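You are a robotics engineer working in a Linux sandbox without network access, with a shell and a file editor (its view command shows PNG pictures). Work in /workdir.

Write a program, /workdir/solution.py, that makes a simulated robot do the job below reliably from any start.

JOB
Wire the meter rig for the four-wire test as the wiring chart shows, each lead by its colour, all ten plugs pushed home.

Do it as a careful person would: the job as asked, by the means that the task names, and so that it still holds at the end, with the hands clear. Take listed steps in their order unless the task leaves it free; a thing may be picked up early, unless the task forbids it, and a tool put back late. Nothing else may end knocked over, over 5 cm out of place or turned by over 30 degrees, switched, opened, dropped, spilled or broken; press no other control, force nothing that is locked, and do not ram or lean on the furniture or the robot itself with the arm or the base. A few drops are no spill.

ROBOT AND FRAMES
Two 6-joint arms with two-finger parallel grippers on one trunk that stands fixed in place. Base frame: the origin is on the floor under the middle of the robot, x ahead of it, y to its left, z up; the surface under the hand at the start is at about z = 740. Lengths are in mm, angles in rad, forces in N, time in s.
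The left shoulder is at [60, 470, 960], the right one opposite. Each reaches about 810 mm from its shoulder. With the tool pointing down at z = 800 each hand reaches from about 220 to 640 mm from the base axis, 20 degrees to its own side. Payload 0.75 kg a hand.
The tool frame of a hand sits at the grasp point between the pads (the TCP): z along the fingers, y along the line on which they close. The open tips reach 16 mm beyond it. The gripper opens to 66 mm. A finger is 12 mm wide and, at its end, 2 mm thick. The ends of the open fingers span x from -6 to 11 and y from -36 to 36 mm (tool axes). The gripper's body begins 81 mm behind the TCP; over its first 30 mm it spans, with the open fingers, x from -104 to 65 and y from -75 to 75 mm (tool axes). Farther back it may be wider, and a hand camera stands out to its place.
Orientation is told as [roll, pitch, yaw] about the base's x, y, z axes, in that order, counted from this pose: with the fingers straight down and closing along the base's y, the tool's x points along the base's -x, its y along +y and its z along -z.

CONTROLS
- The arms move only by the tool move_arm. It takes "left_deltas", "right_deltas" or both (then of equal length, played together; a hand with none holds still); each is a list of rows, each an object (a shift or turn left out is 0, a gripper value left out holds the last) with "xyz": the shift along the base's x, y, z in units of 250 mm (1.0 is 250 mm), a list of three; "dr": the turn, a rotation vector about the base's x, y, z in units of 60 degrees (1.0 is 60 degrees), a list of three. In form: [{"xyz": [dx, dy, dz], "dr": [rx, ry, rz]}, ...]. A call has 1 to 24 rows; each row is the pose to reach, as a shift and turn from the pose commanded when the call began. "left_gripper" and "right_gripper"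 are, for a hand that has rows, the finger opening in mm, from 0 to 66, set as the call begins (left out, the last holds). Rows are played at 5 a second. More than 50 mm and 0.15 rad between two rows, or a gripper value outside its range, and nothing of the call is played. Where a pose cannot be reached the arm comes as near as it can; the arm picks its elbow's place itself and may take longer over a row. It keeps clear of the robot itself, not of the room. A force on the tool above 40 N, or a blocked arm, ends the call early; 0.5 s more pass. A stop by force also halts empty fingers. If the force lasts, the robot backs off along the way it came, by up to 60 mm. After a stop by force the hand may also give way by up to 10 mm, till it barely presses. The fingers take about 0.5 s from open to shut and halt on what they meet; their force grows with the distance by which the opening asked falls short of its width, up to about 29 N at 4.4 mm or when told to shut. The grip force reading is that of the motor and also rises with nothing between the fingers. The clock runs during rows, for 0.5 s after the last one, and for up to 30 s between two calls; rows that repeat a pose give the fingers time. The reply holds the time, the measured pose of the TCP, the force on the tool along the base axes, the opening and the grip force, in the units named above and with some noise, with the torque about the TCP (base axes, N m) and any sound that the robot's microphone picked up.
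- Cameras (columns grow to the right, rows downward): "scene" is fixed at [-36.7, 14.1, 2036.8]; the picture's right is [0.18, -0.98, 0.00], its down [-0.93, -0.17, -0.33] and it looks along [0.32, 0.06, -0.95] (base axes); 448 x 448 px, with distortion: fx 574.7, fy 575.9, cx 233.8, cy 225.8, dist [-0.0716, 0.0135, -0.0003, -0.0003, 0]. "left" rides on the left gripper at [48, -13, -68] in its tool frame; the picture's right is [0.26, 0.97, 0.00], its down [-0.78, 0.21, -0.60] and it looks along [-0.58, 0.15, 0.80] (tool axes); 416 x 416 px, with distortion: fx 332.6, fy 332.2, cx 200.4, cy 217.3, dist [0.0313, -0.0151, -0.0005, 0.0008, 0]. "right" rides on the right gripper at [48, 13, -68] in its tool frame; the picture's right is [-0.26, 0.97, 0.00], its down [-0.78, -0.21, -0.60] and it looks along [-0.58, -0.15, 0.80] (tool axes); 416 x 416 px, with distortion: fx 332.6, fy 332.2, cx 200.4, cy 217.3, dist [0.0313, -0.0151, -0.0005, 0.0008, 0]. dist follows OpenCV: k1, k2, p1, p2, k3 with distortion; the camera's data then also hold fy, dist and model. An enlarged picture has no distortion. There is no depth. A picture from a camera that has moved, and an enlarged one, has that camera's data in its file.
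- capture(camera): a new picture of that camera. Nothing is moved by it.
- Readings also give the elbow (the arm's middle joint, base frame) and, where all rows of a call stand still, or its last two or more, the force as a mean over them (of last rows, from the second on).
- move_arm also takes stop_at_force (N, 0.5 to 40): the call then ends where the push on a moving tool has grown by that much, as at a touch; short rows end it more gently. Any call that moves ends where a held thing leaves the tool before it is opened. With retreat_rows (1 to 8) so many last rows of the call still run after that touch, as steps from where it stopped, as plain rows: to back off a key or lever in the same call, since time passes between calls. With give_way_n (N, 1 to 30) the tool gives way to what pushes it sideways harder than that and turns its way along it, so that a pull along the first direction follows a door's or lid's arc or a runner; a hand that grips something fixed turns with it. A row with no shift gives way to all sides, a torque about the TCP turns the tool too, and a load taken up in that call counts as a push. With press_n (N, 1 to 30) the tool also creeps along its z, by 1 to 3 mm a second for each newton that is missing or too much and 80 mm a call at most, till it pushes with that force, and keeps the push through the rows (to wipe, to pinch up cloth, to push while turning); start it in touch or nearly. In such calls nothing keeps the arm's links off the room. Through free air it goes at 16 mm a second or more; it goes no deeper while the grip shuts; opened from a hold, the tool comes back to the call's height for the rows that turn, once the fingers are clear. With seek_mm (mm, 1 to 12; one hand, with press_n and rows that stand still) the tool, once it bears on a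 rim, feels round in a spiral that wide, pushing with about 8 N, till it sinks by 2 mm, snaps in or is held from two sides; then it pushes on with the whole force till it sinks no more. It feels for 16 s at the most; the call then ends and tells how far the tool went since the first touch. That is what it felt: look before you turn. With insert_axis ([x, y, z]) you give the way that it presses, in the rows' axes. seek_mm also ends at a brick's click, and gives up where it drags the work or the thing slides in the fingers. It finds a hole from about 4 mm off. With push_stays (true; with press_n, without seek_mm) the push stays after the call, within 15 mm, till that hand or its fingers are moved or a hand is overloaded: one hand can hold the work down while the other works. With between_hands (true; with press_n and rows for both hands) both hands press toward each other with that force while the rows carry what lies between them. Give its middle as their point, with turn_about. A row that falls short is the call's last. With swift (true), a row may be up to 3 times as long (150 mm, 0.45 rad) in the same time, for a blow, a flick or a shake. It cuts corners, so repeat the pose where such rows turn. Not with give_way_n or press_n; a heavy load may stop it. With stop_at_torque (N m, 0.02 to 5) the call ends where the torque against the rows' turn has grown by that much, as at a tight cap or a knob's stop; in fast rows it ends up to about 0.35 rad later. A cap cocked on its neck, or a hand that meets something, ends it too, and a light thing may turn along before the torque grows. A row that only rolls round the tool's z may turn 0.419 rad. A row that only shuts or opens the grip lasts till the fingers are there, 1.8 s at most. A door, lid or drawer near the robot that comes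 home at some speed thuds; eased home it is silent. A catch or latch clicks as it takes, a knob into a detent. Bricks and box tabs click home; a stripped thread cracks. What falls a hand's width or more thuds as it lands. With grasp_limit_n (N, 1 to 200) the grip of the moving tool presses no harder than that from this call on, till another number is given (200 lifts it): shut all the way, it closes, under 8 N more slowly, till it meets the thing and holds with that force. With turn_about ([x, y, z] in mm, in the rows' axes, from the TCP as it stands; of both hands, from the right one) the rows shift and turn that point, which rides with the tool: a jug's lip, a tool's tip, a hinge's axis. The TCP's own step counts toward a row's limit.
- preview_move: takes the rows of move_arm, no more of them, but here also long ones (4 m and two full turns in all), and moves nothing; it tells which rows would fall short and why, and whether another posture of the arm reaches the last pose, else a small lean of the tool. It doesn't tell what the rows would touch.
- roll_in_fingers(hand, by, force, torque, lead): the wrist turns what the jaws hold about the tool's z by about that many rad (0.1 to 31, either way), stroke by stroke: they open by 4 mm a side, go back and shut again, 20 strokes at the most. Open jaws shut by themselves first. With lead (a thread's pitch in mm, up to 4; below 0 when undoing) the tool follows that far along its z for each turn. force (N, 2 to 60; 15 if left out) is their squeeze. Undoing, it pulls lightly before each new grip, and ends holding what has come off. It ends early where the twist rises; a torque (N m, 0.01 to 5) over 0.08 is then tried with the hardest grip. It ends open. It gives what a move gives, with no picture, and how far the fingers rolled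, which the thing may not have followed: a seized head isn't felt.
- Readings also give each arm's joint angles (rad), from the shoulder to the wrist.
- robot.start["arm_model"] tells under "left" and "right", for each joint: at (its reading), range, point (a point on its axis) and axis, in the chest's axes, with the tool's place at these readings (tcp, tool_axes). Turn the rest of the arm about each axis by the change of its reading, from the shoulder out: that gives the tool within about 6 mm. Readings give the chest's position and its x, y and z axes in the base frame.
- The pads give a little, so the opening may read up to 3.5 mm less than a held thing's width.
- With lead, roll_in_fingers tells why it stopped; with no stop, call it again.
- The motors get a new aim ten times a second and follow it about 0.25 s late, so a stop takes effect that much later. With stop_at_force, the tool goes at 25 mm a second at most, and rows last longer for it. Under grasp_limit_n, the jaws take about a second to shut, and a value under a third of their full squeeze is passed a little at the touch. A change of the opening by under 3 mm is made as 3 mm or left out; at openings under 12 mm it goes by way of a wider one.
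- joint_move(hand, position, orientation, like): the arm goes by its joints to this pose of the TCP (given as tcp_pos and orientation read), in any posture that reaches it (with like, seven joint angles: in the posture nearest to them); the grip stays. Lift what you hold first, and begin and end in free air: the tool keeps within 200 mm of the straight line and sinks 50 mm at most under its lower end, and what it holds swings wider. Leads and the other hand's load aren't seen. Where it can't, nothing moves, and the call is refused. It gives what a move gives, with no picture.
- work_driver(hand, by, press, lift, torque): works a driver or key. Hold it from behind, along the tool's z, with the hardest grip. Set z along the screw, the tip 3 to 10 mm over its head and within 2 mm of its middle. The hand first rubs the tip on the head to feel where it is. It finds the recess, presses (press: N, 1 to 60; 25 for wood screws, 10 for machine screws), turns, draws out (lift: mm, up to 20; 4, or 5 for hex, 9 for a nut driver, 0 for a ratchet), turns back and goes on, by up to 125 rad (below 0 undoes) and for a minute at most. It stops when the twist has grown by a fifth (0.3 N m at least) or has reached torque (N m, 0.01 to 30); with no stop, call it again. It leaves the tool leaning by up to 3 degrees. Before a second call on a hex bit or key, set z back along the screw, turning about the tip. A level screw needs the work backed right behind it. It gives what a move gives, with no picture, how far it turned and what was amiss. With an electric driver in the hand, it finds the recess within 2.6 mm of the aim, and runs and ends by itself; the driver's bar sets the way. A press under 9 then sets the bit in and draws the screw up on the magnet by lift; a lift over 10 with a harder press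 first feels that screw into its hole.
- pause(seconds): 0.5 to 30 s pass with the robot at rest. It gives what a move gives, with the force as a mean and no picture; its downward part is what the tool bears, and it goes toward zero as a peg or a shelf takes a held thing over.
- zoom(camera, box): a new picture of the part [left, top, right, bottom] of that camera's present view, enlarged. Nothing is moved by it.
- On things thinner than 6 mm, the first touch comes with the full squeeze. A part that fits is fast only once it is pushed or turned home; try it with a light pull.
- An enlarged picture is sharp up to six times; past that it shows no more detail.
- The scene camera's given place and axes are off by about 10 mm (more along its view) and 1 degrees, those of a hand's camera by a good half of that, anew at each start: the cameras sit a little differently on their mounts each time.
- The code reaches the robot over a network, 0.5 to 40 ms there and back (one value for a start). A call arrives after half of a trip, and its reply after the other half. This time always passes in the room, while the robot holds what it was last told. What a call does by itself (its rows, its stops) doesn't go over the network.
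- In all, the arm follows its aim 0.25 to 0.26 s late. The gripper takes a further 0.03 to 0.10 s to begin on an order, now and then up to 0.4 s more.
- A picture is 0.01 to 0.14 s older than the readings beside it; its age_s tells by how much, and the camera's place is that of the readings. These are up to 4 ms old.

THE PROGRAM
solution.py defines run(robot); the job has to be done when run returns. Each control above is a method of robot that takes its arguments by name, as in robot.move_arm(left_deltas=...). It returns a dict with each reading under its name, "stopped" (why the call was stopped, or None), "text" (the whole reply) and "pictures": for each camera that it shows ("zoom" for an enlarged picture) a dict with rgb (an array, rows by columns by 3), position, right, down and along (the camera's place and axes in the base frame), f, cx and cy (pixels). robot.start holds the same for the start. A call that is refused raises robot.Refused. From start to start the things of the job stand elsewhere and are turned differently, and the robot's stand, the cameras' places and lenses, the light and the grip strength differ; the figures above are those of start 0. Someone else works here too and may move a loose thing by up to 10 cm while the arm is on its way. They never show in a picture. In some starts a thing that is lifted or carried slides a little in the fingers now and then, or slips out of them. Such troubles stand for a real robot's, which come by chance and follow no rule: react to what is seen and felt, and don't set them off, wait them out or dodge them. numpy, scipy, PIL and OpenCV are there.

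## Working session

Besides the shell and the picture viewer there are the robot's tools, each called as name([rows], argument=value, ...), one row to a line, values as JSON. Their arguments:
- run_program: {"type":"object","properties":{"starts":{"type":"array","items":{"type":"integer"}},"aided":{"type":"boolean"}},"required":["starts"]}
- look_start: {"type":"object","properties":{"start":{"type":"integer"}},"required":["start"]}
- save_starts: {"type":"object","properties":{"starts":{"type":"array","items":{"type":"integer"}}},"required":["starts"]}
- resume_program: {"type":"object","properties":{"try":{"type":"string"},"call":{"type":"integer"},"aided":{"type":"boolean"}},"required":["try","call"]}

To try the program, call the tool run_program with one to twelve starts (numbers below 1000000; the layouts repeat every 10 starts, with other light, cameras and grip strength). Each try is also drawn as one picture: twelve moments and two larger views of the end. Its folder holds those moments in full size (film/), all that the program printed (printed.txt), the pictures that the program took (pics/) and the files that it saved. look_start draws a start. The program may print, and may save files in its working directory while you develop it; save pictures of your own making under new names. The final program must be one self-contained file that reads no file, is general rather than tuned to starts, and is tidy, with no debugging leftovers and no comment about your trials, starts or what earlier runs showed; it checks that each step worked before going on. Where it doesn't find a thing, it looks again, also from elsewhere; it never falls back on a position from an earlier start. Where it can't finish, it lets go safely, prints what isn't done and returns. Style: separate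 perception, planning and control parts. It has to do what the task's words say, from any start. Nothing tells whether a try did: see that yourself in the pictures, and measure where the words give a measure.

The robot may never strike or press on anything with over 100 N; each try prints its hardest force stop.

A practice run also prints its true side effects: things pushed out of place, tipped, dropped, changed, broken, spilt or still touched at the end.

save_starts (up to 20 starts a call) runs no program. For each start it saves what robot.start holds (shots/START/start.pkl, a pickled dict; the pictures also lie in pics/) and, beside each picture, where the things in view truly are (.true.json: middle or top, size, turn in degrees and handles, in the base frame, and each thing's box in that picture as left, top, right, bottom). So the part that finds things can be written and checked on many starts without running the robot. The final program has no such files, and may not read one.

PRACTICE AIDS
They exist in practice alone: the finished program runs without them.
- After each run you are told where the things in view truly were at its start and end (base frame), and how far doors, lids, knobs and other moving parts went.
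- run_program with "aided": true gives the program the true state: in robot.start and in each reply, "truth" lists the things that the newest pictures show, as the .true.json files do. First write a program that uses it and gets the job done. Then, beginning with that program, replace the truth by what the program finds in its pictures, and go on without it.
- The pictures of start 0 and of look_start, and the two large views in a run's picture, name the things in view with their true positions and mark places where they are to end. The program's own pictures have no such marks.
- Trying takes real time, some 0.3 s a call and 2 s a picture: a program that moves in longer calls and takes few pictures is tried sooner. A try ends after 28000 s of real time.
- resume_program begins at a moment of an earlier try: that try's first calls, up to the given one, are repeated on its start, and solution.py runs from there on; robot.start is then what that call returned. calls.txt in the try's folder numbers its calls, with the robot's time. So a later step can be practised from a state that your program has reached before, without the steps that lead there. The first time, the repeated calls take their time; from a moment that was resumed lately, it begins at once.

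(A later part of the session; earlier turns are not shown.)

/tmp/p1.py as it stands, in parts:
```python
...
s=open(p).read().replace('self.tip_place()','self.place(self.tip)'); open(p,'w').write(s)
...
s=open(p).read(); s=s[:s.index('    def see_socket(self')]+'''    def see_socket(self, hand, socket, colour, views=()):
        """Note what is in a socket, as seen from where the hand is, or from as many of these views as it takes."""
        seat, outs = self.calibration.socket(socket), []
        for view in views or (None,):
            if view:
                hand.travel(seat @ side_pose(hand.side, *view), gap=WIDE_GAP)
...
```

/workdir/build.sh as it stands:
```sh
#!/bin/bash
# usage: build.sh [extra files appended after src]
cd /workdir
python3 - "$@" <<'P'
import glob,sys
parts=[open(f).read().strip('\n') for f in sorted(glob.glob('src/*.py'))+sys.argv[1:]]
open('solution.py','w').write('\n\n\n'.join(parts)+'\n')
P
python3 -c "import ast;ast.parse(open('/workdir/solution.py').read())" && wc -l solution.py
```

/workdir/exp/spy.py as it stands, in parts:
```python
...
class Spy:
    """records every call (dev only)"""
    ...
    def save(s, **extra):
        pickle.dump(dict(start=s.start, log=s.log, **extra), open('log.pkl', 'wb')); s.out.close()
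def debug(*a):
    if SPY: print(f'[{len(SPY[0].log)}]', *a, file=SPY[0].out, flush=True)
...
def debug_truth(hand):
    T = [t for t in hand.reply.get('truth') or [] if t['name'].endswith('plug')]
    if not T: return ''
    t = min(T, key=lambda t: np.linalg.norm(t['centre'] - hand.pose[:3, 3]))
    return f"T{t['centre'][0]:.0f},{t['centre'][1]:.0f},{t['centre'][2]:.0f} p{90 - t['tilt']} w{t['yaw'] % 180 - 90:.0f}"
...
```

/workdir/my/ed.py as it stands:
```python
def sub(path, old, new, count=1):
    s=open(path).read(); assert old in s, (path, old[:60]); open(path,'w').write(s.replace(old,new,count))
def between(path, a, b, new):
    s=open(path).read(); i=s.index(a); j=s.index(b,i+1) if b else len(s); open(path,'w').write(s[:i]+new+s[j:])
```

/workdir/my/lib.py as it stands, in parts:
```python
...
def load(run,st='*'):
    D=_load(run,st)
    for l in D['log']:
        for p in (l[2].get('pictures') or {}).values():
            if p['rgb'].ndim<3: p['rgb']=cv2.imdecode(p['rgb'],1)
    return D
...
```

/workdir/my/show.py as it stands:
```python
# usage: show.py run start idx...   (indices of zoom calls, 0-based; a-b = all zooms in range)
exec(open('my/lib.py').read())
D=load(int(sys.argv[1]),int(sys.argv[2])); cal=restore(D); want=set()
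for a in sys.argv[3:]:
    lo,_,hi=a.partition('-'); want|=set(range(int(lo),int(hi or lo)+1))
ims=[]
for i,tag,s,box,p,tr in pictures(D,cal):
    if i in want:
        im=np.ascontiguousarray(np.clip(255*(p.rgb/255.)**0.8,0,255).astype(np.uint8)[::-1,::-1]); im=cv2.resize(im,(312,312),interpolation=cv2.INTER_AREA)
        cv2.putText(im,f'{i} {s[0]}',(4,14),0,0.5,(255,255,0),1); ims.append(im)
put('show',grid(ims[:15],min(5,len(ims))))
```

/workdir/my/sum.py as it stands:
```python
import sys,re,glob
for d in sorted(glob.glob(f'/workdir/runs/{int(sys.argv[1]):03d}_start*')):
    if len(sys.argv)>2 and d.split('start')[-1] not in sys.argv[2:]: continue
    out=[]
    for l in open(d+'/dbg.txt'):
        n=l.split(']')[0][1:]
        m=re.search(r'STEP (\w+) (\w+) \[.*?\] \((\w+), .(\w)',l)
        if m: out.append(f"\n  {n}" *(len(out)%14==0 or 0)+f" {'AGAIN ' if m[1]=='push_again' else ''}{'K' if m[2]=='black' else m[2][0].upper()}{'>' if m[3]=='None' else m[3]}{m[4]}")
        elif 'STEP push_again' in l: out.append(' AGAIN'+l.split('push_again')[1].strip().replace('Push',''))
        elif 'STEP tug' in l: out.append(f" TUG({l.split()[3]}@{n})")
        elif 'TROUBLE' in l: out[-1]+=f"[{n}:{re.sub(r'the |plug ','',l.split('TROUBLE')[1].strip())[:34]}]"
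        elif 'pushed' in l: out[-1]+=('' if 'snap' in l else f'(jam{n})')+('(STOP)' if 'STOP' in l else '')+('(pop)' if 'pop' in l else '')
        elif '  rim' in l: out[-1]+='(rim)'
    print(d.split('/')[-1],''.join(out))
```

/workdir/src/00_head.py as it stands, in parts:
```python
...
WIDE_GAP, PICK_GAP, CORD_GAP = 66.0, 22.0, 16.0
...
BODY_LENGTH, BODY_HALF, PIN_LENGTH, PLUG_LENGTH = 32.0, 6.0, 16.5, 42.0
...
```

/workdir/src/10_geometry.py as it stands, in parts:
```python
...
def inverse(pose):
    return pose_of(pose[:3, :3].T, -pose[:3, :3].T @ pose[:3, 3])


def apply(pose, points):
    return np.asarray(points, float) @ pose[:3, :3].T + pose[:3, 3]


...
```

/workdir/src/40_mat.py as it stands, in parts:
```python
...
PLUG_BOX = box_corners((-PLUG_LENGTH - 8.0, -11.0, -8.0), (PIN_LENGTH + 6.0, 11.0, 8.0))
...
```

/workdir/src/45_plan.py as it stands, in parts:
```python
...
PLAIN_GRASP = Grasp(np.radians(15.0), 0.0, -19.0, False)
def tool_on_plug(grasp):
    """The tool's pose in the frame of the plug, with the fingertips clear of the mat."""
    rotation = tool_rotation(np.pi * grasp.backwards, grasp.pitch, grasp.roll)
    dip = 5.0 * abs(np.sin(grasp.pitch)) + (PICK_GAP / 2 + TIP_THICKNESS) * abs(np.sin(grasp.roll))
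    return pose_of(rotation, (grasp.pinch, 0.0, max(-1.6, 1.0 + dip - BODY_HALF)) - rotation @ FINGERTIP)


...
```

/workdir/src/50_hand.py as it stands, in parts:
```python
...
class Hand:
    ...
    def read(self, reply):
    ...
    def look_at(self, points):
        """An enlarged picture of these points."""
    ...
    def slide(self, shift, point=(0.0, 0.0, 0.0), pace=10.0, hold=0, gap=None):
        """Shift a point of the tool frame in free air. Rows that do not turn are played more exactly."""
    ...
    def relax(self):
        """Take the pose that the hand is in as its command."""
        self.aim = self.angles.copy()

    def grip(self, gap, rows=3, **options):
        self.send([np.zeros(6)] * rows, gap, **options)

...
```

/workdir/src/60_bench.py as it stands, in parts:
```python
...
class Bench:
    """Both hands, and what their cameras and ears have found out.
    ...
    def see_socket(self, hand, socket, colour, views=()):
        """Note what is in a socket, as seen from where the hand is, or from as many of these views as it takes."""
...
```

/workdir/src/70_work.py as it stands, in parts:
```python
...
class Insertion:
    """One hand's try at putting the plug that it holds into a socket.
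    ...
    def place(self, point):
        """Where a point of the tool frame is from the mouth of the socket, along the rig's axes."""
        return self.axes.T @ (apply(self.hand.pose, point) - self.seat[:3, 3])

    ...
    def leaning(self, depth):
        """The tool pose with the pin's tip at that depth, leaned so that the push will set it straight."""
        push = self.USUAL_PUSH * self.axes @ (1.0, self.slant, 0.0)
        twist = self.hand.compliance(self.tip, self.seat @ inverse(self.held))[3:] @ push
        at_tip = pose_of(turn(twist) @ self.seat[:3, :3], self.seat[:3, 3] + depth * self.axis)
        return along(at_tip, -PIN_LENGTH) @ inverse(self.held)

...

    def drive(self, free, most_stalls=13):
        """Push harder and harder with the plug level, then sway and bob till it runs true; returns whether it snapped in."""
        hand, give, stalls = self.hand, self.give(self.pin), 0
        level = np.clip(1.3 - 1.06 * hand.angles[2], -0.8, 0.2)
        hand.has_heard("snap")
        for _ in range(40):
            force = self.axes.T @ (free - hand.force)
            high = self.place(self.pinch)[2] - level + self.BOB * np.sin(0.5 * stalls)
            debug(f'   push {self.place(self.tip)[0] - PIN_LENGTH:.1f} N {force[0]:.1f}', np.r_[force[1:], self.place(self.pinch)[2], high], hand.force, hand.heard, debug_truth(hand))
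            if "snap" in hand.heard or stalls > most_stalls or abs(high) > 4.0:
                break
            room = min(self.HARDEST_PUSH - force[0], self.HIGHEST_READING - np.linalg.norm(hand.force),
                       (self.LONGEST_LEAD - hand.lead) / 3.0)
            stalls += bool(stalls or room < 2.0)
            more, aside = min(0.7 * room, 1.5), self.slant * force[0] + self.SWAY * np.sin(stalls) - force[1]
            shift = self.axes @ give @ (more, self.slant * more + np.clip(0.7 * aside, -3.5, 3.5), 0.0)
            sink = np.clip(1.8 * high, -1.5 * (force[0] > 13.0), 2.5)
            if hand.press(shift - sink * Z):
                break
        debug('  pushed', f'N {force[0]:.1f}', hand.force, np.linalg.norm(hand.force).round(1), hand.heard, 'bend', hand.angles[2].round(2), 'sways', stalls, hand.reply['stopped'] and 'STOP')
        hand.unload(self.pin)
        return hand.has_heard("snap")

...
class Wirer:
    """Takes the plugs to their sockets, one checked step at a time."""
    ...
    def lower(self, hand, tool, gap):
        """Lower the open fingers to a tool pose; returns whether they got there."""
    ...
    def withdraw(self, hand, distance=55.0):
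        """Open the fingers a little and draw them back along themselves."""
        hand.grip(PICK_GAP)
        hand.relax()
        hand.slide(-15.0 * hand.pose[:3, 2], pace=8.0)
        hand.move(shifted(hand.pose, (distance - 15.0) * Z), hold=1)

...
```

```bash
cd /workdir; grep "push\|STEP" runs/026_start12/dbg.txt | cut -c1-120
```

```text
[8] STEP take_step red [368. -55.] (1, 'left', 'left', ())
[46]    push -9.9 N 8.2 [-0.75 -0.92 -0.8  -0.25] [-17.4   7.2   3.6]  T492,225,773 p-1 w0
[47]    push -6.5 N 6.7 [-0.05  1.49 -0.72 -0.17] [-15.9   6.5   1.2]  T496,225,773 p-1 w0
[48]    push -6.0 N 7.8 [-0.65  0.98 -0.5   0.05] [-17.    7.1   1.7]  T496,225,774 p-1 w0
[49]    push -6.0 N 7.4 [-0.65  2.19 -0.4   0.15] [-16.6   7.1   0.5]  T496,225,774 p-1 w1
[50]    push -6.0 N 6.2 [ 0.05  3.59 -0.17  0.38] [-15.4   6.4  -0.9]  T496,225,774 p0 w0
[51]    push -5.4 N 9.8 [-2.14  3.28  0.34  0.89] [-19.    8.6  -0.6]  T497,225,774 p0 w1
[52]    push -4.5 N 13.2 [-4.13 -0.93  0.52  1.07] [-22.4  10.6   3.6]  T498,225,774 p0 w1
[53]    push -4.1 N 11.6 [ 0.86 -2.12  0.51  1.06] [-20.8   5.6   4.8]  T498,225,774 p0 w0
[54]    push -3.5 N 15.7 [-3.03 -3.43  0.42  0.97] [-24.9   9.5   6.1]  T498,225,774 p0 w1
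[55]    push -2.9 N 18.7 [-3.22 -6.64 -0.76 -0.21] [-27.9   9.7   9.3]  T499,224,774 p-1 w1
[56]    push -2.9 N 19.2 [-4.92 -3.04 -0.77 -0.22] [-28.4  11.4   5.7]  T499,225,774 p-1 w1
[57]    push 0.8 N 13.4 [ 1.07 -1.83 -0.94 -0.39] [-22.6   5.4   4.5] snap T502,225,773 p-2 w0
[57]   pushed N 13.4 [-22.6   5.4   4.5] 23.7 snap bend 1.68 sways 0 None
[70] STEP take_step red [403. -15.] (2, 'left', 'left', ())
[110]    push -10.0 N 7.2 [-1.32  0.29 -0.92 -0.6 ] [-17.3   9.3   2.4]  T492,162,773 p-3 w1
[111]    push -6.6 N 3.5 [ 1.48  1.29 -0.54 -0.22] [-13.6   6.5   1.4]  T496,163,773 p-3 w1
[112]    push -6.5 N 7.8 [-2.01  0.68 -0.41 -0.09] [-17.9  10.    2. ]  T496,163,773 p-2 w1
[113]    push -6.5 N 9.0 [-2.31  1.18 -0.42 -0.11] [-19.1  10.3   1.5]  T496,163,773 p-2 w1
[114]    push -5.8 N 11.0 [-1.41  1.08 -0.53 -0.21] [-21.1   9.4   1.6]  T496,163,773 p-2 w1
[115]    push -5.3 N 12.2 [-3.9   1.58 -0.44 -0.12] [-22.3  11.9   1.1]  T497,163,773 p-2 w1
[116]    push -5.0 N 10.3 [ 0.69  0.88 -0.47 -0.15] [-20.4   7.3   1.8]  T497,163,773 p-2 w0
[117]    push -4.8 N 12.3 [-2.7   2.78 -0.27  0.05] [-22.4  10.7  -0.1]  T497,163,773 p-1 w0
[118]    push -4.6 N 13.8 [-3.8   1.47 -0.16  0.16] [-23.9  11.8   1.2]  T497,163,774 p-1 w0
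[119]    push -4.2 N 16.7 [-1.89  2.87 -0.17  0.14] [-26.8   9.9  -0.2]  T498,163,774 p-1 w0
[120]    push -3.5 N 18.3 [-4.69  0.06  0.15  0.47] [-28.4  12.7   2.6]  T498,163,774 p-1 w0
[121]    push 0.7 N 15.9 [-1.59  2.77  0.51  0.83] [-26.    9.6  -0.1] snap T502,163,774 p1 w-1
[121]   pushed N 15.9 [-26.    9.6  -0.1] 27.7 snap bend 1.45 sways 0 None
```

resume_program(try="025_start11", call=845, aided=true)

```text
start 11: the program ran to its end; ended at 1348 s after 747 calls; force stops 1, the hardest at 40 N; side effects: none; picture: runs/027_start11/film.png
truly, at the start (base frame, mm): black patch lead middle [334.0, 277.0, 742.0]; black plug middle [459.0, 277.0, 746.0], turned -105.0 degrees; black plug middle [443.0, 215.0, 746.0], turned -105.0 degrees; red patch lead middle [301.0, 11.0, 744.0]; red plug middle [430.0, -5.0, 746.0], turned -110.0 degrees; red plug middle [399.0, -61.0, 746.0], turned -112.0 degrees; yellow patch lead middle [334.0, -150.0, 742.0]; yellow plug middle [459.0, -162.0, 746.0], turned -110.0 degrees; yellow plug middle [436.0, -222.0, 746.0], turned -110.0 degrees; green patch lead middle [359.0, 362.0, 742.0]; green plug middle [479.0, 400.0, 746.0], turned -87.0 degrees; green plug middle [482.0, 336.0, 746.0], turned -87.0 degrees; blue patch lead middle [295.0, 38.0, 744.0]; blue plug middle [381.0, 127.0, 746.0], turned -57.0 degrees; blue plug middle [415.0, 76.0, 746.0], turned -61.0 degrees
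truly, at the end (base frame, mm): black patch lead middle [354.0, 222.0, 760.0]; black plug middle [291.0, 85.0, 747.0], turned -159.0 degrees; black plug middle [502.0, 315.0, 774.0], turned -89.0 degrees; red patch lead middle [393.0, 249.0, 766.0]; red plug middle [500.0, 275.0, 774.0], turned -90.0 degrees; red plug middle [502.0, 213.0, 774.0], turned -90.0 degrees; yellow patch lead middle [383.0, 143.0, 756.0]; yellow plug middle [502.0, 173.0, 774.0], turned -90.0 degrees; yellow plug middle [502.0, 111.0, 774.0], turned -90.0 degrees; green patch lead middle [386.0, 1.0, 758.0]; green plug middle [502.0, 71.0, 774.0], turned -86.0 degrees; green plug middle [502.0, -71.0, 774.0], turned -90.0 degrees; blue patch lead middle [386.0, -37.0, 763.0]; blue plug middle [502.0, 31.0, 774.0], turned -90.0 degrees; blue plug middle [502.0, -111.0, 774.0], turned -91.0 degrees; steel bridge middle [355.0, -435.0, 745.0], turned -86.0 degrees
025_start11 open [7] pushes {} setbacks {('black', 'left'): 1} cpu 22
```

```bash
cd /workdir; python3 my/sum.py 027; grep "push\|STEP\|TROU" runs/027_start11/dbg.txt | cut -c1-120 | head -75
```

```text
027_start11 
  8 K0l(jam70)(jam104)(jam142)(jam198)(jam236)(jam267)(jam323)(jam359)(jam394)(rim)(jam459)(jam486)(STOP)(jam522)(rim)[561:black did not go into its socket] K0l K>l[669:something holds left hand back] K>l K>l
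[8] STEP take_step black [444. 209.] (0, 'left', 'left', ())
[41]    push -9.4 N 2.2 [-1.17 -2.   -2.28 -1.63] [-13.6   5.    4.1]  T490,314,774 p0 w1
[42]    push -8.9 N 3.5 [-0.26 -0.91 -2.08 -1.43] [-14.9   4.1   3. ]  T491,315,774 p0 w1
[43]    push -8.5 N 5.1 [ 0.06 -0.81 -1.91 -1.26] [-16.5   3.8   2.9]  T492,315,774 p0 w1
[44]    push -8.6 N 3.5 [ 0.54  0.79 -1.72 -1.07] [-14.9   3.3   1.3]  T492,315,774 p0 w1
[45]    push -8.6 N 6.2 [-0.02  1.39 -1.5  -0.85] [-17.6   3.9   0.7]  T492,315,774 p0 w1
[46]    push -8.1 N 7.2 [-1.11  1.39 -1.32 -0.67] [-18.6   5.    0.7]  T492,315,774 p1 w1
[47]    push -5.2 N 4.2 [-0.15  3.09 -0.7  -0.05] [-15.6   4.   -1. ]  T495,315,775 p1 w1
[48]    push -4.2 N 7.8 [-0.1   0.98 -0.73 -0.08] [-19.2   4.    1.1]  T496,315,775 p2 w1
[49]    push -4.4 N 6.4 [-0.12  3.89 -0.56  0.09] [-17.8   4.   -1.8]  T496,315,775 p2 w1
[50]    push -4.3 N 8.2 [-1.3   2.78 -0.48  0.17] [-19.6   5.2  -0.7]  T496,315,775 p2 w1
[51]    push -4.3 N 12.0 [-1.85  1.98 -0.33  0.32] [-23.4   5.8   0.1]  T496,315,775 p3 w1
[52]    push -4.0 N 14.0 [-2.32  0.17 -0.16  0.49] [-25.4   6.3   1.9]  T496,315,775 p3 w1
[53]    push -4.0 N 13.6 [-1.13  1.17 -0.15  0.5 ] [-25.    5.1   0.9]  T496,315,775 p3 w1
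[54]    push -4.0 N 16.3 [-1.7  -0.43 -0.07  0.58] [-27.7   5.7   2.5]  T496,315,775 p3 w1
[55]    push -3.9 N 17.7 [-1.28  0.47 -0.    0.65] [-29.1   5.3   1.6]  T496,315,775 p3 w0
[56]    push -3.0 N 20.7 [-2.94 -2.94 -0.23  0.42] [-32.1   7.    5. ]  T496,315,775 p3 w1
[57]    push -2.5 N 17.5 [ 1.22 -2.54 -0.51  0.71] [-29.    2.8   4.6]  T497,315,775 p2 w-1
[58]    push 0.3 N 17.8 [ 2.02 -2.34 -1.37  0.29] [-29.3   2.    4.4]  T500,315,775 p1 w-1
[59]    push 1.0 N 20.5 [-2.14 -3.24 -1.19  0.66] [-31.9   6.2   5.3]  T500,315,775 p1 w-1
[60]    push 1.2 N 21.6 [-3.13 -1.64 -1.15  0.6 ] [-33.    7.2   3.7]  T500,315,775 p2 w0
[61]    push 1.1 N 20.8 [-5.84 -3.34 -1.19  0.18] [-32.2   9.9   5.4]  T500,315,775 p2 w1
[62]    push 1.4 N 23.5 [-3.91 -4.45 -1.71 -0.89] [-34.9   8.    6.5]  T501,315,774 p1 w1
[63]    push 1.7 N 7.3 [ 5.49 -3.22 -1.88 -1.65] [-18.8  -1.6   5.3]  T501,315,774 p1 w0
[64]    push 1.9 N 15.5 [-0.11 -0.53 -1.97 -2.23] [-26.9   4.1   2.6]  T501,315,774 p1 w0
[65]    push 1.9 N 20.7 [-1.64  3.06 -1.3  -1.83] [-32.1   5.7  -1. ]  T501,315,775 p2 w0
[66]    push 2.0 N 20.2 [-4.35  5.86 -0.87 -1.37] [-31.6   8.4  -3.8]  T501,315,775 p2 w0
[67]    push 1.9 N 20.4 [-3.64  8.56 -0.62 -0.82] [-31.8   7.7  -6.5]  T501,315,775 p3 w0
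[68]    push 1.9 N 20.4 [-4.64 11.16 -0.57 -0.25] [-31.8   8.7  -9.1]  T501,315,775 p3 w0
[69]    push 1.9 N 15.8 [ 1.8  11.17 -0.65  0.26] [-27.2   2.2  -9.1]  T501,315,775 p3 w0
[70]    push 2.0 N 22.7 [-0.31 11.75 -0.64  0.8 ] [-34.1   4.4  -9.7]  T501,315,775 p3 w0
[70]   pushed N 22.7 [-34.1   4.4  -9.7] 35.7  bend 1.71 sways 14 None
[77]    push -3.3 N 0.8 [-0.39 -0.8   0.36  0.99] [-11.4   4.2   3.4]  T500,314,774 p0 w2
[78]    push -3.2 N 3.8 [-1.75 -2.21 -0.15  0.48] [-14.4   5.6   4.8]  T500,314,774 p0 w2
[79]    push -3.1 N 3.5 [ 0.24 -4.81 -0.24  0.38] [-14.1   3.6   7.4]  T500,314,774 p-1 w1
[80]    push -3.1 N 9.1 [-0.79 -5.22 -0.49  0.13] [-19.7   4.7   7.8]  T500,315,774 p-1 w1
[81]    push -3.0 N 9.7 [-0.68 -4.62 -0.62  0.01] [-20.3   4.6   7.2]  T500,315,774 p-1 w1
[82]    push -3.1 N 10.9 [-0.06 -3.42 -0.56  0.06] [-21.5   4.    6. ]  T500,315,774 p-1 w1
[83]    push -3.0 N 12.3 [-1.95 -3.52 -0.62  0.  ] [-22.9   5.9   6.1]  T500,315,774 p-1 w1
[84]    push -3.0 N 13.1 [-1.44 -0.93 -0.53  0.09] [-23.7   5.4   3.5]  T500,315,774 p-1 w1
[85]    push -3.1 N 12.6 [-0.84  0.08 -0.37  0.25] [-23.2   4.8   2.5]  T500,315,774 p-1 w1
[86]    push -2.8 N 15.6 [-2.5  -2.73 -0.39  0.23] [-26.2   6.5   5.3]  T500,315,774 p0 w1
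[87]    push -2.8 N 18.2 [-1.97 -2.24 -0.6   0.02] [-28.8   6.    4.8]  T500,315,774 p-1 w1
[88]    push -2.7 N 19.9 [-1.65 -3.94 -0.73 -0.11] [-30.5   5.7   6.5]  T500,315,774 p-1 w1
[89]    push -2.7 N 19.1 [-1.46 -1.74 -0.57  0.05] [-29.7   5.5   4.3]  T500,315,774 p-1 w1
[90]    push -2.3 N 21.5 [-1.93 -1.74 -0.52  0.1 ] [-32.1   6.    4.3]  T500,315,774 p0 w1
[91]    push -2.1 N 15.9 [ 2.6  -3.73 -0.61  0.59] [-26.5   1.4   6.3]  T500,315,774 p0 w0
[92]    push -1.6 N 23.2 [-1.21 -4.15 -1.21  0.43] [-33.8   5.3   6.7]  T500,315,774 p-1 w0
[93]    push -1.3 N 22.1 [-1.92 -5.04 -1.31  0.51] [-32.7   6.    7.6]  T500,315,774 p-1 w0
[94]    push -0.9 N 24.8 [-6.59 -5.25 -1.54  0.17] [-35.3  10.7   7.8]  T500,315,773 p-1 w1
[95]    push -0.5 N 12.4 [-0.55 -7.62 -1.54 -0.2 ] [-23.    4.5  10.2]  T500,315,773 p-1 w1
[96]    push -0.3 N 20.2 [-4.45 -7.14 -1.63 -0.84] [-30.8   8.5   9.7]  T500,315,773 p-1 w1
[97]    push -0.2 N 21.2 [-0.83 -2.74 -1.73 -1.53] [-31.8   4.9   5.3]  T500,315,773 p-1 w1
[98]    push -0.2 N 20.7 [ 0.86 -2.44 -1.81 -2.09] [-31.3   3.2   5. ]  T500,315,773 p-1 w0
[99]    push -0.1 N 21.3 [ 0.07  1.86 -1.52 -2.07] [-31.9   4.    0.7]  T500,315,774 p-1 w0
[100]    push 0.5 N 19.4 [-1.76  1.46 -0.46 -0.98] [-30.    5.8   1.1]  T500,315,774 p1 w0
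[101]    push 0.3 N 18.9 [-5.46  8.76  0.63  0.41] [-29.4   9.5  -6.2]  T500,315,775 p2 w1
[102]    push 0.4 N 22.7 [-4.31  7.96  0.71  1.  ] [-33.2   8.4  -5.4]  T500,315,775 p2 w1
[103]    push 0.4 N 15.0 [0.79 3.17 0.63 1.51] [-25.6   3.2  -0.6]  T500,315,775 p2 w1
[104]    push 1.3 N 18.6 [ 0.63 -2.34  0.67  2.08] [-29.2   3.4   4.9]  T501,315,775 p2 w1
[104]   pushed N 18.6 [-29.2   3.4   4.9] 29.8  bend 1.73 sways 14 None
[111]    push -3.5 N 2.0 [-0.57 -0.5  -2.26 -1.61] [-12.    5.1   2.9]  T500,314,774 p0 w1
[112]    push -3.4 N 5.3 [-0.53 -0.81 -2.18 -1.53] [-15.3   5.1   3.2]  T500,314,774 p1 w1
[113]    push -3.5 N 4.8 [-0.44 -0.01 -2.1  -1.45] [-14.8   5.    2.4]  T500,314,774 p1 w1
[114]    push -3.4 N 7.6 [-1.4  -0.01 -2.04 -1.4 ] [-17.6   6.    2.4]  T500,315,774 p1 w1
[115]    push -3.3 N 10.7 [-0.57 -3.02 -2.38 -1.73] [-20.7   5.2   5.4]  T500,314,774 p1 w1
[116]    push -3.3 N 12.0 [-0.85 -2.82 -2.32 -1.67] [-22.    5.5   5.2]  T500,314,774 p1 w1
[117]    push -3.4 N 12.8 [-1.14 -0.53 -2.37 -1.72] [-22.8   5.8   2.9]  T500,314,774 p1 w1
[118]    push -3.3 N 15.1 [-2.01 -2.63 -2.39 -1.74] [-25.1   6.7   5. ]  T500,314,774 p1 w1
[119]    push -3.3 N 14.2 [-0.82  1.37 -2.33 -1.68] [-24.2   5.5   1. ]  T500,314,774 p1 w1
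[120]    push -3.4 N 15.4 [-2.21  3.47 -2.1  -1.46] [-25.4   6.9  -1.1]  T500,315,775 p1 w1
[121]    push -3.2 N 13.8 [-0.83  5.47 -1.62 -0.97] [-23.8   5.5  -3.1]  T500,315,775 p2 w1
[122]    push -3.4 N 15.9 [-0.8   9.57 -1.29 -0.64] [-25.9   5.5  -7.2]  T500,315,775 p3 w1
[123]    push -3.4 N 16.2 [-2.7  10.87 -1.22 -0.58] [-26.1   7.4  -8.5]  T500,315,775 p3 w1
[124]    push -3.4 N 18.6 [-0.97 10.66 -1.15 -0.5 ] [-28.6   5.7  -8.3]  T500,315,775 p3 w1
```

```bash
cd /workdir; cat > my/track2.py <<'E'
import pickle,sys,glob,numpy as np
for run in sys.argv[1:]:
  for d in sorted(glob.glob(f'runs/{run}*/')):
    D=pickle.load(open(d+'log.pkl','rb')); hist={}; snds=[]
    for i,(name,kw,o,tag) in enumerate(D['log']):
        if o.get('heard'): snds.append((i+1,str(o['heard'])[:12]))
        for t in o.get('truth') or []:
            c=t['centre']
            if t['name'].endswith('plug') and abs(c[2]-774)<2 and c[0]%50 in (49,0,1,2,3) and c[0]>440:
                h=hist.setdefault((t['name'][:3],round(c[1]/10)),[]); s=f"{c[0]:.0f}/{90-t['tilt']}/{t['yaw']%180-90:.0f}"
                if not h or h[-1][1].split('/')[0]!=s.split('/')[0]: h.append((i+1,s))
    print(d,snds)
    for k,h in hist.items():
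        if len(h)>2 or h[-1][1][:3] not in('501','502','451','452'): print('  ',k,' '.join(f'{i}:{s}' for i,s in h)[:700])
E
python3 my/track2.py 027 025_start12 025_start11
```

```text
runs/027_start11/ [(636, 'snap')]
   ('red', 28) 1:502/0/0 674:500/-1/1
   ('bla', 32) 58:500/1/-1 62:501/1/1 71:500/-3/0 104:501/2/1 105:500/-2/0 142:501/1/0 143:500/-2/1 229:501/1/1 237:500/-2/0 262:501/1/-1 268:500/-2/0 322:501/2/0 324:500/-2/0 396:499/2/0 451:500/1/0 524:499/3/0 635:500/1/0 636:502/1/0
   ('bla', 31) 77:500/0/2 152:499/-1/2 158:449/-4/2 228:501/1/1 243:500/0/1 275:499/0/1 366:500/0/1 400:499/1/1 493:500/0/1 528:499/0/1 672:502/0/2
   ('red', 27) 671:500/-2/7
runs/025_start12/ [(719, 'snap'), (784, 'snap'), (848, 'snap'), (989, 'snap'), (1122, 'snap'), (1185, 'snap'), (1358, 'snap'), (1463, 'snap'), (1613, 'snap'), (1818, 'snap'), (1969, 'pop'), (2006, 'snap')]
   ('red', 22) 213:499/2/0 216:500/1/0 224:501/-1/1 230:500/-1/1 264:501/-3/1 265:500/-1/-1 267:499/0/-1 280:500/1/1 388:501/0/1 393:500/-1/0 417:501/-3/0 418:499/2/1 467:500/2/-1 475:501/-1/0 480:500/-1/0 509:501/-2/0 511:500/-1/0 535:501/1/0 542:499/1/1 591:501/-1/-1 603:500/-1/0 632:501/-1/1 635:500/-1/0 657:501/1/1 664:500/-1/2 676:499/-1/2 714:500/1/-1 717:501/1/0 1047:499/-1/1 1871:500/1/-1 1874:501/1/-1 1877:502/2/-1 1889:503/0/0 1891:502/0/0 1923:503/0/1 1927:502/-1/0 1952:503/0/0 1955:502/-1/0 1965:501/-1/2 1966:500/-2/2 2008:502/0/0
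   ('red', 23) 266:499/0/-1 589:500/0/-1 590:501/0/-1 2006:502/1/-2
   ('gre', 2) 1185:502/-1/-1 1490:501/-2/-2 1551:500/1/0
   ('bla', 26) 1462:499/2/0 1463:502/2/0 1725:501/0/2
runs/025_start11/ [(181, 'snap'), (279, 'snap'), (402, 'snap'), (466, 'snap'), (567, 'snap'), (634, 'snap'), (734, 'snap'), (831, 'snap'), (1245, 'snap'), (1378, 'snap')]
   ('red', 28) 179:499/2/-1 180:500/1/-1 181:502/2/-1 1287:501/0/-1
   ('bla', 32) 903:500/2/1 1048:501/2/0 1055:500/0/1 1103:499/-2/1 1136:500/1/0 1138:501/1/1 1146:500/-2/1 1175:501/2/0 1181:500/0/1 1205:501/2/0 1208:500/-3/0 1209:499/3/0 1244:500/1/0 1245:502/1/-1
   ('bla', 31) 905:500/1/2 970:499/-1/2 1060:500/0/1 1179:501/1/1 1216:499/0/1 1219:453/-2/1 1346:502/0/1
```

```bash
cd /workdir; sed -n 1,100p src/22_models.py; python3 - <<'E'
import pickle,glob,numpy as np
for d in sorted(glob.glob('runs/02[45]_start*/')):
    D=pickle.load(open(d+'log.pkl','rb')); r={}
    for name,kw,o,tag in D['log']:
        for s in('left','right'):
            if name=='move_arm' and 10<o[s+'_finger_gap']<12: r.setdefault(s,[]).append((o[s+'_finger_force'],o[s+'_finger_gap']))
    print(d,{s:np.median(v,axis=0).round(1).tolist() for s,v in r.items()})
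E
```

```text
# ======================================================================
# Perception: what the fingers, the plugs and the rig look like
# ======================================================================

DARK, BLUE, WHITE, GREY = (38, 38, 38), (55, 90, 145), (205, 202, 192), (140, 143, 150)
RED, ORANGE, BRIGHT, MAT = (165, 40, 38), (245, 185, 95), (240, 238, 232), (100, 104, 112)
RIG_BOXES = ((193.0, 96.0, BLUE), (91.0, 96.0, WHITE), (-51.0, 176.0, GREY), (-193.0, 96.0, WHITE))

# What sets a lead's colour off from its surroundings, as weights on red, green and blue.
LEAD_CONTRAST = {
    "black": (-0.1, -0.3, -0.6),
    "red": (1.0, -0.5, -0.5),
    "yellow": (0.5, 0.5, -1.0),
    "green": (-0.6, 1.0, -0.4),
    "blue": (-0.6, -0.4, 1.0),
}
PIN_CONTRAST, FINGER_CONTRAST = (0.33, 0.33, 0.33), (-0.33, -0.33, -0.33)


def finger_corners(gap, sign, height):
    """Corners, in the tool frame, of the last stretch of one finger."""
    corners = []
    for up in (0.0, height):
        for x in (TIP_FRONT - 0.36 * up, TIP_REAR + 0.194 * up):
            for y in (0.099 * up, TIP_THICKNESS + 0.449 * up):
                corners.append((x, sign * (gap / 2 - 0.06 + y), TIP_Z - up))
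    return np.array(corners)


def finger_solids(tool, gap):
    return [Solid(apply(tool, finger_corners(gap, sign, 85.0))) for sign in (1, -1)]


def finger_edges(gap):
    """The fingers' silhouette near their ends."""
    solids = [Solid(finger_corners(gap, sign, 40.0)) for sign in (1, -1)]

    def edges_from(eye):
        parts = []
        for solid in solids:
            points, outward, tangents = solid.outline(eye, 0.5)
            edges = Edges(points, outward, tangents, np.tile(FINGER_CONTRAST, (len(points), 1)))
            parts.append(pick_edges(edges, points[:, 2] > TIP_Z - 33.0))
        return join_edges(parts)
    return edges_from


def lathe(profile, square=0.0):
    """A solid about the x axis from (x, radius) pairs; square pushes its four quarters apart."""
    angles = np.radians(np.add.outer(np.arange(0, 360, 90), [1.0, 30.0, 60.0, 89.0])).ravel()
    ring = np.c_[np.cos(angles), np.sin(angles)]
    return Solid([(x, *point) for x, radius in profile for point in ring * radius + np.sign(ring) * square])


PLUG_BODY = lathe([(-BODY_LENGTH, 2.3), (0.6 - BODY_LENGTH, 2.9), (-0.6, 2.9), (0.0, 2.3)], BODY_HALF - 2.9)
PLUG_RELIEF = lathe([(-PLUG_LENGTH, 3.0), (-BODY_LENGTH, 4.47)])
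PLUG_PIN = lathe([(0.0, 1.8), (8.0, 2.14), (PIN_LENGTH - 2.5, 2.05), (PIN_LENGTH, 1.1)])
CORD_STUB = lathe([(-PLUG_LENGTH - 15.0, 2.0), (-PLUG_LENGTH, 1.6)])


def plug_edges(colour, seated=False):
    """A plug's silhouette; of one that is seated, only what stands clear of the socket."""
    solids = [PLUG_BODY, PLUG_RELIEF] + [PLUG_PIN] * (not seated)

    def edges_from(eye):
        parts = []
        for solid in solids:
            points, outward, tangents = solid.outline(eye, 0.5)
            keep = np.hypot(points[:, 1], points[:, 2]) > (0.0 if solid is PLUG_PIN else 2.0)
            for other in solids:
                if other is not solid:
                    keep &= ~other.crossed(eye, points, 0.3, beyond=True)
            if solid is PLUG_RELIEF:
                keep &= ~CORD_STUB.crossed(eye, points, 0.3, beyond=True)
            if seated:
                keep &= points[:, 0] < -9.0
            contrast = PIN_CONTRAST if solid is PLUG_PIN else LEAD_CONTRAST[colour]
            parts.append(pick_edges(Edges(points, outward, tangents, np.tile(contrast, (len(points), 1))), keep))
        return join_edges(parts)
    return edges_from


def bar(y, v, width, height):
    return np.array([(-1, -1), (1, -1), (1, 1), (-1, 1)]) * (width / 2, height / 2) + (y, v)


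def cross(y, v, size, stroke):
    long, short = size / 2, stroke / 2
    quarter = np.array([(long, -short), (long, short), (short, short)])
    return np.vstack([quarter @ np.linalg.matrix_power([[0, 1], [-1, 0]], k) for k in range(4)]) + (y, v)


def disc(y, v, radius):
    angles = np.linspace(0, 2 * np.pi, 60, endpoint=False)
    return np.c_[np.cos(angles), np.sin(angles)] * radius + (y, v)


def rig_prints():
    """The shapes printed on the rig: (on its top?, polygon in y and x or z, colour, ground)."""
    prints = [(True, bar(193.0, 73.0, 60.0, 20.0), DARK, BLUE),
runs/024_start0/ {'left': [29.0, 10.8], 'right': [29.0, 10.8]}
runs/024_start1/ {'left': [31.0, 10.9], 'right': [31.0, 10.9]}
runs/024_start3/ {'left': [30.0, 10.9], 'right': [30.0, 10.9]}
runs/024_start7/ {'left': [28.0, 10.9], 'right': [28.0, 10.9]}
runs/025_start11/ {'left': [27.0, 10.9], 'right': [27.0, 10.9]}
runs/025_start12/ {'left': [29.0, 10.9], 'right': [29.0, 10.9]}
runs/025_start14/ {'left': [33.0, 10.8], 'right': [33.0, 10.8]}
runs/025_start15/ {'left': [33.0, 10.8], 'right': [33.0, 10.8]}
runs/025_start16/ {'left': [33.0, 10.8], 'right': [33.0, 10.8]}
runs/025_start18/ {'left': [23.0, 10.9], 'right': [23.0, 10.9]}
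```

```bash
cd /workdir; cat > exp/res0.py <<'E'
def resumed(robot):
    now = robot.start
    def clock(run, call): return float([l for l in open(f'/workdir/runs/{run}/calls.txt') if l.split()[0] == str(call)][0].split()[1])
    return now
def setup(robot, RUN):
    now = robot.start
    D = pickle.load(open(f'/workdir/runs/{RUN}/log.pkl', 'rb'))
    robot = Spy(robot); robot.start = D['start']; b = Bench(robot); cal = b.calibration
    cal.rig = D['cal'][0]
    for s, (o, m, t) in D['cal'][1].items(): a = cal.arms[s]; a.offsets, a.mount, a.told_mount = o, m, t
    for h in b.hands.values(): h.read(now); h.relax()
    return robot, b, Wirer(b, ['black', 'red', 'red', 'yellow', 'yellow', 'green', 'blue', 'black', 'green', 'blue'])
E
cat > exp/e14.py <<'E'
def run(robot):
    robot, b, w = setup(robot, '025_start11'); cal = b.calibration; hand = b.hands['left']
    try:
        w.withdraw(hand, 40.0)
        b.see_socket(hand, 0, 'black'); debug('out', b.seated)
        held = inverse(tool_on_plug(PLAIN_GRASP._replace(pinch=-39.0)))
        seat = w.planner.seat('left', 0, held)
        ins = Insertion(hand, held, seat, cal.rig[:3, :3])
        w.lower(hand, ins.leaning(PIN_LENGTH - 2.0 - 3.0), PICK_GAP)
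        hand.slide(3.0 * ins.axis, ins.tip)
        free = hand.force
        hand.look_at(apply(seat, PLUG_BOX))
        hand.grip(0.0, rows=4); debug('gap', hand.gap, ins.place(ins.tip))
        hand.look_at(apply(seat, PLUG_BOX))
        debug(ins.drive(free), hand.gap)
        hand.look_at(apply(seat, PLUG_BOX))
        w.withdraw(hand)
        b.see_socket(hand, 0, 'black'); debug('out', b.seated)
    finally:
        robot.save(cal=(cal.rig, {s: (a.offsets, a.mount, a.told_mount) for s, a in cal.arms.items()}))
E
./build.sh exp/spy.py exp/res0.py exp/e14.py; sed -n 905,920p runs/027_start11/calls.txt | cut -c1-100; wc -l runs/027_start11/calls.txt;  head -3 runs/027_start11/calls.txt
```

```text
2132 solution.py
905 769.4 s move_arm
906 770.2 s move_arm
907 770.9 s move_arm
908 771.6 s move_arm
909 772.4 s move_arm
910 773.1 s move_arm
911 773.8 s move_arm
912 774.6 s move_arm
913 775.3 s move_arm
914 776.0 s move_arm
915 776.8 s move_arm
916 777.7 s move_arm
917 779.0 s move_arm
918 779.8 s move_arm
919 780.7 s move_arm
920 781.5 s move_arm
1592 runs/027_start11/calls.txt
1 2.4 s move_arm
2 2.4 s zoom
3 2.4 s zoom
```

resume_program(try="027_start11", call=916, aided=true)

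```text
start 11: the program ran to its end; ended at 815 s after 49 calls; force stops 0; side effects: none; picture: runs/028_start11/film.png
truly, at the start (base frame, mm): black patch lead middle [334.0, 277.0, 742.0]; black plug middle [459.0, 277.0, 746.0], turned -105.0 degrees; black plug middle [443.0, 215.0, 746.0], turned -105.0 degrees; red patch lead middle [301.0, 11.0, 744.0]; red plug middle [430.0, -5.0, 746.0], turned -110.0 degrees; red plug middle [399.0, -61.0, 746.0], turned -112.0 degrees; yellow patch lead middle [334.0, -150.0, 742.0]; yellow plug middle [459.0, -162.0, 746.0], turned -110.0 degrees; yellow plug middle [436.0, -222.0, 746.0], turned -110.0 degrees; green patch lead middle [359.0, 362.0, 742.0]; green plug middle [479.0, 400.0, 746.0], turned -87.0 degrees; green plug middle [482.0, 336.0, 746.0], turned -87.0 degrees; blue patch lead middle [295.0, 38.0, 744.0]; blue plug middle [381.0, 127.0, 746.0], turned -57.0 degrees; blue plug middle [415.0, 76.0, 746.0], turned -61.0 degrees
truly, at the end (base frame, mm): black patch lead middle [370.0, 315.0, 750.0]; black plug middle [462.0, 273.0, 747.0], turned -129.0 degrees; black plug middle [500.0, 315.0, 774.0], turned -90.0 degrees; red patch lead middle [462.0, 296.0, 781.0]; red plug middle [502.0, 275.0, 774.0], turned -90.0 degrees; red plug middle [502.0, 214.0, 774.0], turned -91.0 degrees; yellow patch lead middle [383.0, 142.0, 756.0]; yellow plug middle [502.0, 173.0, 774.0], turned -90.0 degrees; yellow plug middle [502.0, 111.0, 774.0], turned -89.0 degrees; green patch lead middle [386.0, 1.0, 758.0]; green plug middle [502.0, 71.0, 774.0], turned -86.0 degrees; green plug middle [502.0, -71.0, 774.0], turned -90.0 degrees; blue patch lead middle [386.0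, -37.0, 763.0]; blue plug middle [502.0, 31.0, 774.0], turned -90.0 degrees; blue plug middle [502.0, -111.0, 774.0], turned -91.0 degrees; steel bridge middle [355.0, -435.0, 745.0], turned -86.0 degrees
```

```bash
cd /workdir; cut -c1-120 runs/028_start11/dbg.txt; python3 my/show.py 028 11 1-49 | tail -2
```

```text
[4]   seated black 0.67 [-0.29 -0.32 -0.53  3.72 -2.63 -0.85] 0.98
[4] out {0: np.float64(0.29319395476773025)}
[10]   down [-0.16  0.73  0.25] [-10.6   4.    2.2]
[13] gap 6.0 [13.87 -0.28 -1.79]
[14]    push -2.6 N 2.0 [-1.57 -0.9  -3.55 -2.82] [-12.3   4.9   3.9]  T500,315,774 p0 w1
[15]    push -2.7 N 1.5 [ 0.42 -0.2  -3.55 -2.82] [-11.8   2.9   3.2]  T500,315,774 p0 w1
[16]    push -2.7 N 3.4 [-0.46  0.99 -3.18 -2.45] [-13.7   3.8   2. ]  T500,315,774 p0 w0
[17]    push -2.6 N 2.3 [ 1.53  1.2  -2.61 -1.88] [-12.6   1.8   1.8]  T500,315,774 p0 w0
[18]    push -2.5 N 4.0 [-1.35  1.99 -2.42 -1.69] [-14.3   4.7   1. ]  T500,315,774 p1 w1
[19]    push -2.5 N 7.3 [-1.31  1.89 -2.25 -1.52] [-17.6   4.7   1.1]  T500,315,774 p1 w1
[20]    push -2.6 N 9.9 [-2.18  2.28 -1.98 -1.25] [-20.2   5.6   0.7]  T500,315,775 p1 w0
[21]    push -2.6 N 10.4 [-0.77  1.58 -1.77 -1.05] [-20.7   4.2   1.4]  T500,315,775 p1 w0
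[22]    push -2.5 N 13.9 [-2.93  0.87 -1.76 -1.03] [-24.2   6.4   2.1]  T500,315,775 p2 w0
[23]    push -2.6 N 15.2 [-0.71  2.67 -1.57 -0.84] [-25.5   4.2   0.3]  T500,315,775 p2 w0
[24]    push -2.6 N 15.5 [-1.5   4.47 -1.31 -0.58] [-25.8   5.   -1.5]  T500,315,775 p2 w0
[25]    push -2.6 N 13.3 [-0.53  8.27 -0.96 -0.23] [-23.6   4.   -5.3]  T500,315,775 p3 w0
[26]    push -2.7 N 16.4 [-1.49  8.97 -0.81 -0.08] [-26.7   5.   -6. ]  T500,315,775 p3 w0
[27]    push -2.6 N 17.6 [-2.18  9.07 -0.75 -0.02] [-27.9   5.7  -6.1]  T500,315,775 p3 w0
[28]    push -2.6 N 19.6 [-2.35  8.76 -0.67  0.06] [-29.9   5.9  -5.8]  T500,315,775 p3 w0
[29]    push -2.6 N 22.3 [-3.12  8.16 -0.72  0.01] [-32.5   6.7  -5.2]  T500,315,775 p3 w0
[30]    push -2.6 N 17.4 [ 3.82  5.67 -0.87  0.43] [-27.7  -0.3  -2.7]  T500,315,775 p3 w0
[31]    push -2.5 N 23.2 [-0.21  6.75 -0.88  0.85] [-33.5   3.8  -3.8]  T500,315,775 p3 w0
[32]    push -2.4 N 23.5 [-1.3   4.15 -0.88  1.04] [-33.8   4.9  -1.2]  T500,315,775 p3 w0
[33]    push -2.1 N 18.0 [-2.87  2.76 -0.83  0.99] [-28.3   6.4   0.2]  T500,315,775 p3 w0
[34]    push -1.9 N 26.3 [-8.17 -1.75 -1.81 -0.37] [-36.5  11.8   4.7]  T500,314,775 p2 w1
[35]    push -1.7 N 9.9 [ 2.12 -1.22 -1.99 -1.09] [-20.2   1.3   4.2]  T500,314,775 p2 w2
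[36]    push -1.6 N 12.2 [ 2.15 -0.42 -2.18 -1.88] [-22.5   1.3   3.4]  T500,314,774 p1 w2
[37]    push -1.5 N 14.7 [ 0.38  2.37 -2.16 -2.34] [-25.    3.1   0.6]  T500,314,774 p1 w2
[38]    push -1.5 N 20.4 [-1.64  6.16 -1.97 -2.41] [-30.7   5.2  -3.2]  T500,314,774 p1 w2
[39]    push -1.7 N 18.4 [-3.17  9.06 -1.31 -1.73] [-28.6   6.7  -6.1]  T500,315,775 p2 w1
[40]    push -1.5 N 20.2 [-7.25 14.26 -0.61 -0.73] [-30.4  10.8 -11.3]  T500,315,775 p3 w1
[41]    push -1.4 N 14.1 [-1.12 15.47 -0.7  -0.31] [-24.4   4.6 -12.5]  T500,315,775 p3 w1
[42]    push -1.4 N 18.2 [-0.27 17.86 -0.59  0.4 ] [-28.5   3.8 -14.9]  T500,315,775 p3 w1
[43]    push -1.4 N 21.4 [-0.03 16.56 -0.56  0.96] [-31.7   3.6 -13.6]  T500,315,775 p3 w1
[43]   pushed N 21.4 [-31.7   3.6 -13.6] 34.7  bend 1.83 sways 14 None
[44] False 6.0
[49]   seated black 0.65 [-0.94 -0.42 -0.53  5.75 -0.95 -0.46] 0.97
[49] out {0: np.float64(0.9384827909563)}
```

```bash
cd /workdir; cat > /tmp/p3.py <<'E'
exec(open('my/ed.py').read())
p='src/70_work.py'
sub(p,'def drive(self, free, most_stalls=13):','def drive(self, free, most_stalls=13, level=None):')
sub(p,'        level = np.clip(1.3 - 1.06 * hand.angles[2], -0.8, 0.2)\n','        level = np.clip(1.3 - 1.06 * hand.angles[2], -0.8, 0.2) if level is None else level\n')
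sub(p,"hand.force, hand.heard, debug_truth(hand))\n            if \"snap\"","hand.force, round(hand.lead), hand.heard, debug_truth(hand))\n            if \"snap\"")
sub('exp/e14.py',"        debug(ins.drive(free), hand.gap)\n","        ins.HARDEST_PUSH, ins.HIGHEST_READING, ins.SWAY, ins.BOB = 29.0, 38.0, 2.0, 0.6\n        debug(ins.drive(free, level=ins.place(ins.pinch)[2]), hand.gap)\n")
E
python3 /tmp/p3.py; ./build.sh exp/spy.py exp/res0.py exp/e14.py
```

```text
2133 solution.py
```

resume_program(try="027_start11", call=916, aided=true)

```text
start 11: the program ran to its end; ended at 808 s after 40 calls; force stops 1, the hardest at 40 N; side effects: none; picture: runs/029_start11/film.png
truly, at the start (base frame, mm): black patch lead middle [334.0, 277.0, 742.0]; black plug middle [459.0, 277.0, 746.0], turned -105.0 degrees; black plug middle [443.0, 215.0, 746.0], turned -105.0 degrees; red patch lead middle [301.0, 11.0, 744.0]; red plug middle [430.0, -5.0, 746.0], turned -110.0 degrees; red plug middle [399.0, -61.0, 746.0], turned -112.0 degrees; yellow patch lead middle [334.0, -150.0, 742.0]; yellow plug middle [459.0, -162.0, 746.0], turned -110.0 degrees; yellow plug middle [436.0, -222.0, 746.0], turned -110.0 degrees; green patch lead middle [359.0, 362.0, 742.0]; green plug middle [479.0, 400.0, 746.0], turned -87.0 degrees; green plug middle [482.0, 336.0, 746.0], turned -87.0 degrees; blue patch lead middle [295.0, 38.0, 744.0]; blue plug middle [381.0, 127.0, 746.0], turned -57.0 degrees; blue plug middle [415.0, 76.0, 746.0], turned -61.0 degrees
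truly, at the end (base frame, mm): black patch lead middle [370.0, 315.0, 750.0]; black plug middle [462.0, 273.0, 747.0], turned -129.0 degrees; black plug middle [500.0, 315.0, 774.0], turned -90.0 degrees; red patch lead middle [462.0, 295.0, 781.0]; red plug middle [502.0, 275.0, 774.0], turned -90.0 degrees; red plug middle [502.0, 214.0, 774.0], turned -91.0 degrees; yellow patch lead middle [383.0, 142.0, 756.0]; yellow plug middle [502.0, 173.0, 774.0], turned -90.0 degrees; yellow plug middle [502.0, 111.0, 774.0], turned -89.0 degrees; green patch lead middle [386.0, 1.0, 758.0]; green plug middle [502.0, 71.0, 774.0], turned -86.0 degrees; green plug middle [502.0, -71.0, 774.0], turned -90.0 degrees; blue patch lead middle [386.0, -37.0, 763.0]; blue plug middle [502.0, 31.0, 774.0], turned -90.0 degrees; blue plug middle [502.0, -111.0, 774.0], turned -91.0 degrees; steel bridge middle [355.0, -435.0, 745.0], turned -86.0 degrees
```

```bash
cd /workdir; cut -c1-120 runs/029_start11/dbg.txt
```

```text
[4]   seated black 0.67 [-0.25 -0.35 -0.53  3.49 -2.65 -0.93] 0.96
[4] out {0: np.float64(0.2492076540022481)}
[10]   down [ 0.1  -0.44  0.35] [-10.1   4.7   2.1]
[13] gap 6.2 [15.3  -0.33 -2.2 ]
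[14]    push -1.2 N -1.2 [ 1.08  1.3  -4.03  0.  ] [-9.5  3.5  1.4] 4  T500,315,774 p0 w1
[15]    push -1.2 N 0.9 [-0.19  0.8  -3.94  0.08] [-11.6   4.8   1.9] 3  T500,315,774 p0 w1
[16]    push -1.2 N 0.2 [ 0.3   2.2  -3.69  0.34] [-10.9   4.3   0.5] 3  T500,315,774 p0 w1
[17]    push -1.5 N 4.3 [-0.65  0.89 -2.91  1.11] [-15.    5.3   1.8] 4  T500,315,774 p1 w1
[18]    push -1.4 N 5.5 [-0.83 -1.71 -3.13  0.9 ] [-16.2   5.5   4.4] 6  T500,315,774 p1 w1
[19]    push -1.1 N 9.4 [-1.38 -3.32 -4.44 -0.42] [-20.1   6.1   6. ] 7  T500,315,774 p-1 w1
[20]    push -1.1 N 9.1 [-2.19 -1.32 -4.35 -0.33] [-19.8   6.9   4. ] 9  T500,315,774 p-1 w1
[21]    push -1.1 N 9.2 [ 0.42 -0.72 -4.58 -0.55] [-19.9   4.3   3.4] 12  T500,315,774 p-1 w1
[22]    push -1.1 N 13.1 [-2.44 -2.83 -4.54 -0.52] [-23.8   7.2   5.5] 12  T500,315,774 p-1 w1
[23]    push -1.1 N 13.4 [-0.93 -0.23 -4.38 -0.35] [-24.1   5.7   2.9] 16  T500,315,774 p-1 w0
[24]    push -1.1 N 16.5 [-1.39 -0.13 -4.12 -0.1 ] [-27.2   6.2   2.8] 17  T500,315,774 p0 w1
[25]    push -1.2 N 18.1 [-1.27 -1.24 -3.26  0.76] [-28.8   6.1   3.9] 19  T500,315,774 p0 w1
[26]    push -0.8 N 20.6 [-2.74 -1.34 -3.3   0.73] [-31.3   7.6   4. ] 19  T500,315,774 p0 w1
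[27]    push -0.7 N 22.3 [-2.82 -2.74 -4.21 -0.18] [-33.    7.7   5.4] 22  T500,314,774 p0 w1
[28]    push -0.7 N 21.5 [-1.93 -1.04 -4.13 -0.1 ] [-32.2   6.8   3.7] 25  T500,314,774 p0 w1
[29]    push -0.7 N 22.8 [-2.71 -1.35 -3.97  0.06] [-33.5   7.6   4. ] 26  T500,314,774 p0 w1
[30]    push -0.5 N 27.9 [-2.45 -2.36 -3.92  0.11] [-38.6   7.4   5. ] 29  T500,314,774 p0 w2
[31]    push -0.5 N 17.4 [ 2.62 -3.33 -4.02  0.29] [-28.1   2.2   6. ] 29  T500,314,774 p0 w2
[32]    push -0.4 N 25.3 [-1.98 -2.85 -4.02  0.51] [-36.    6.9   5.5] 27  T500,314,774 p0 w2
[33]    push -0.5 N 24.3 [-2.89 -2.55 -4.04  0.59] [-35.    7.8   5.2] 28  T500,314,774 p0 w2
[34]   pushed N 24.3 [-2.8  1.   1.9] 3.5  bend 1.84 sways 4 STOP
[35] False 6.3
[40]   seated black 0.8 [ 0.14 -0.37 -0.93  4.49 -3.78 -0.72] 0.95
[40] out {0: np.float64(-0.1390997666911744)}
```

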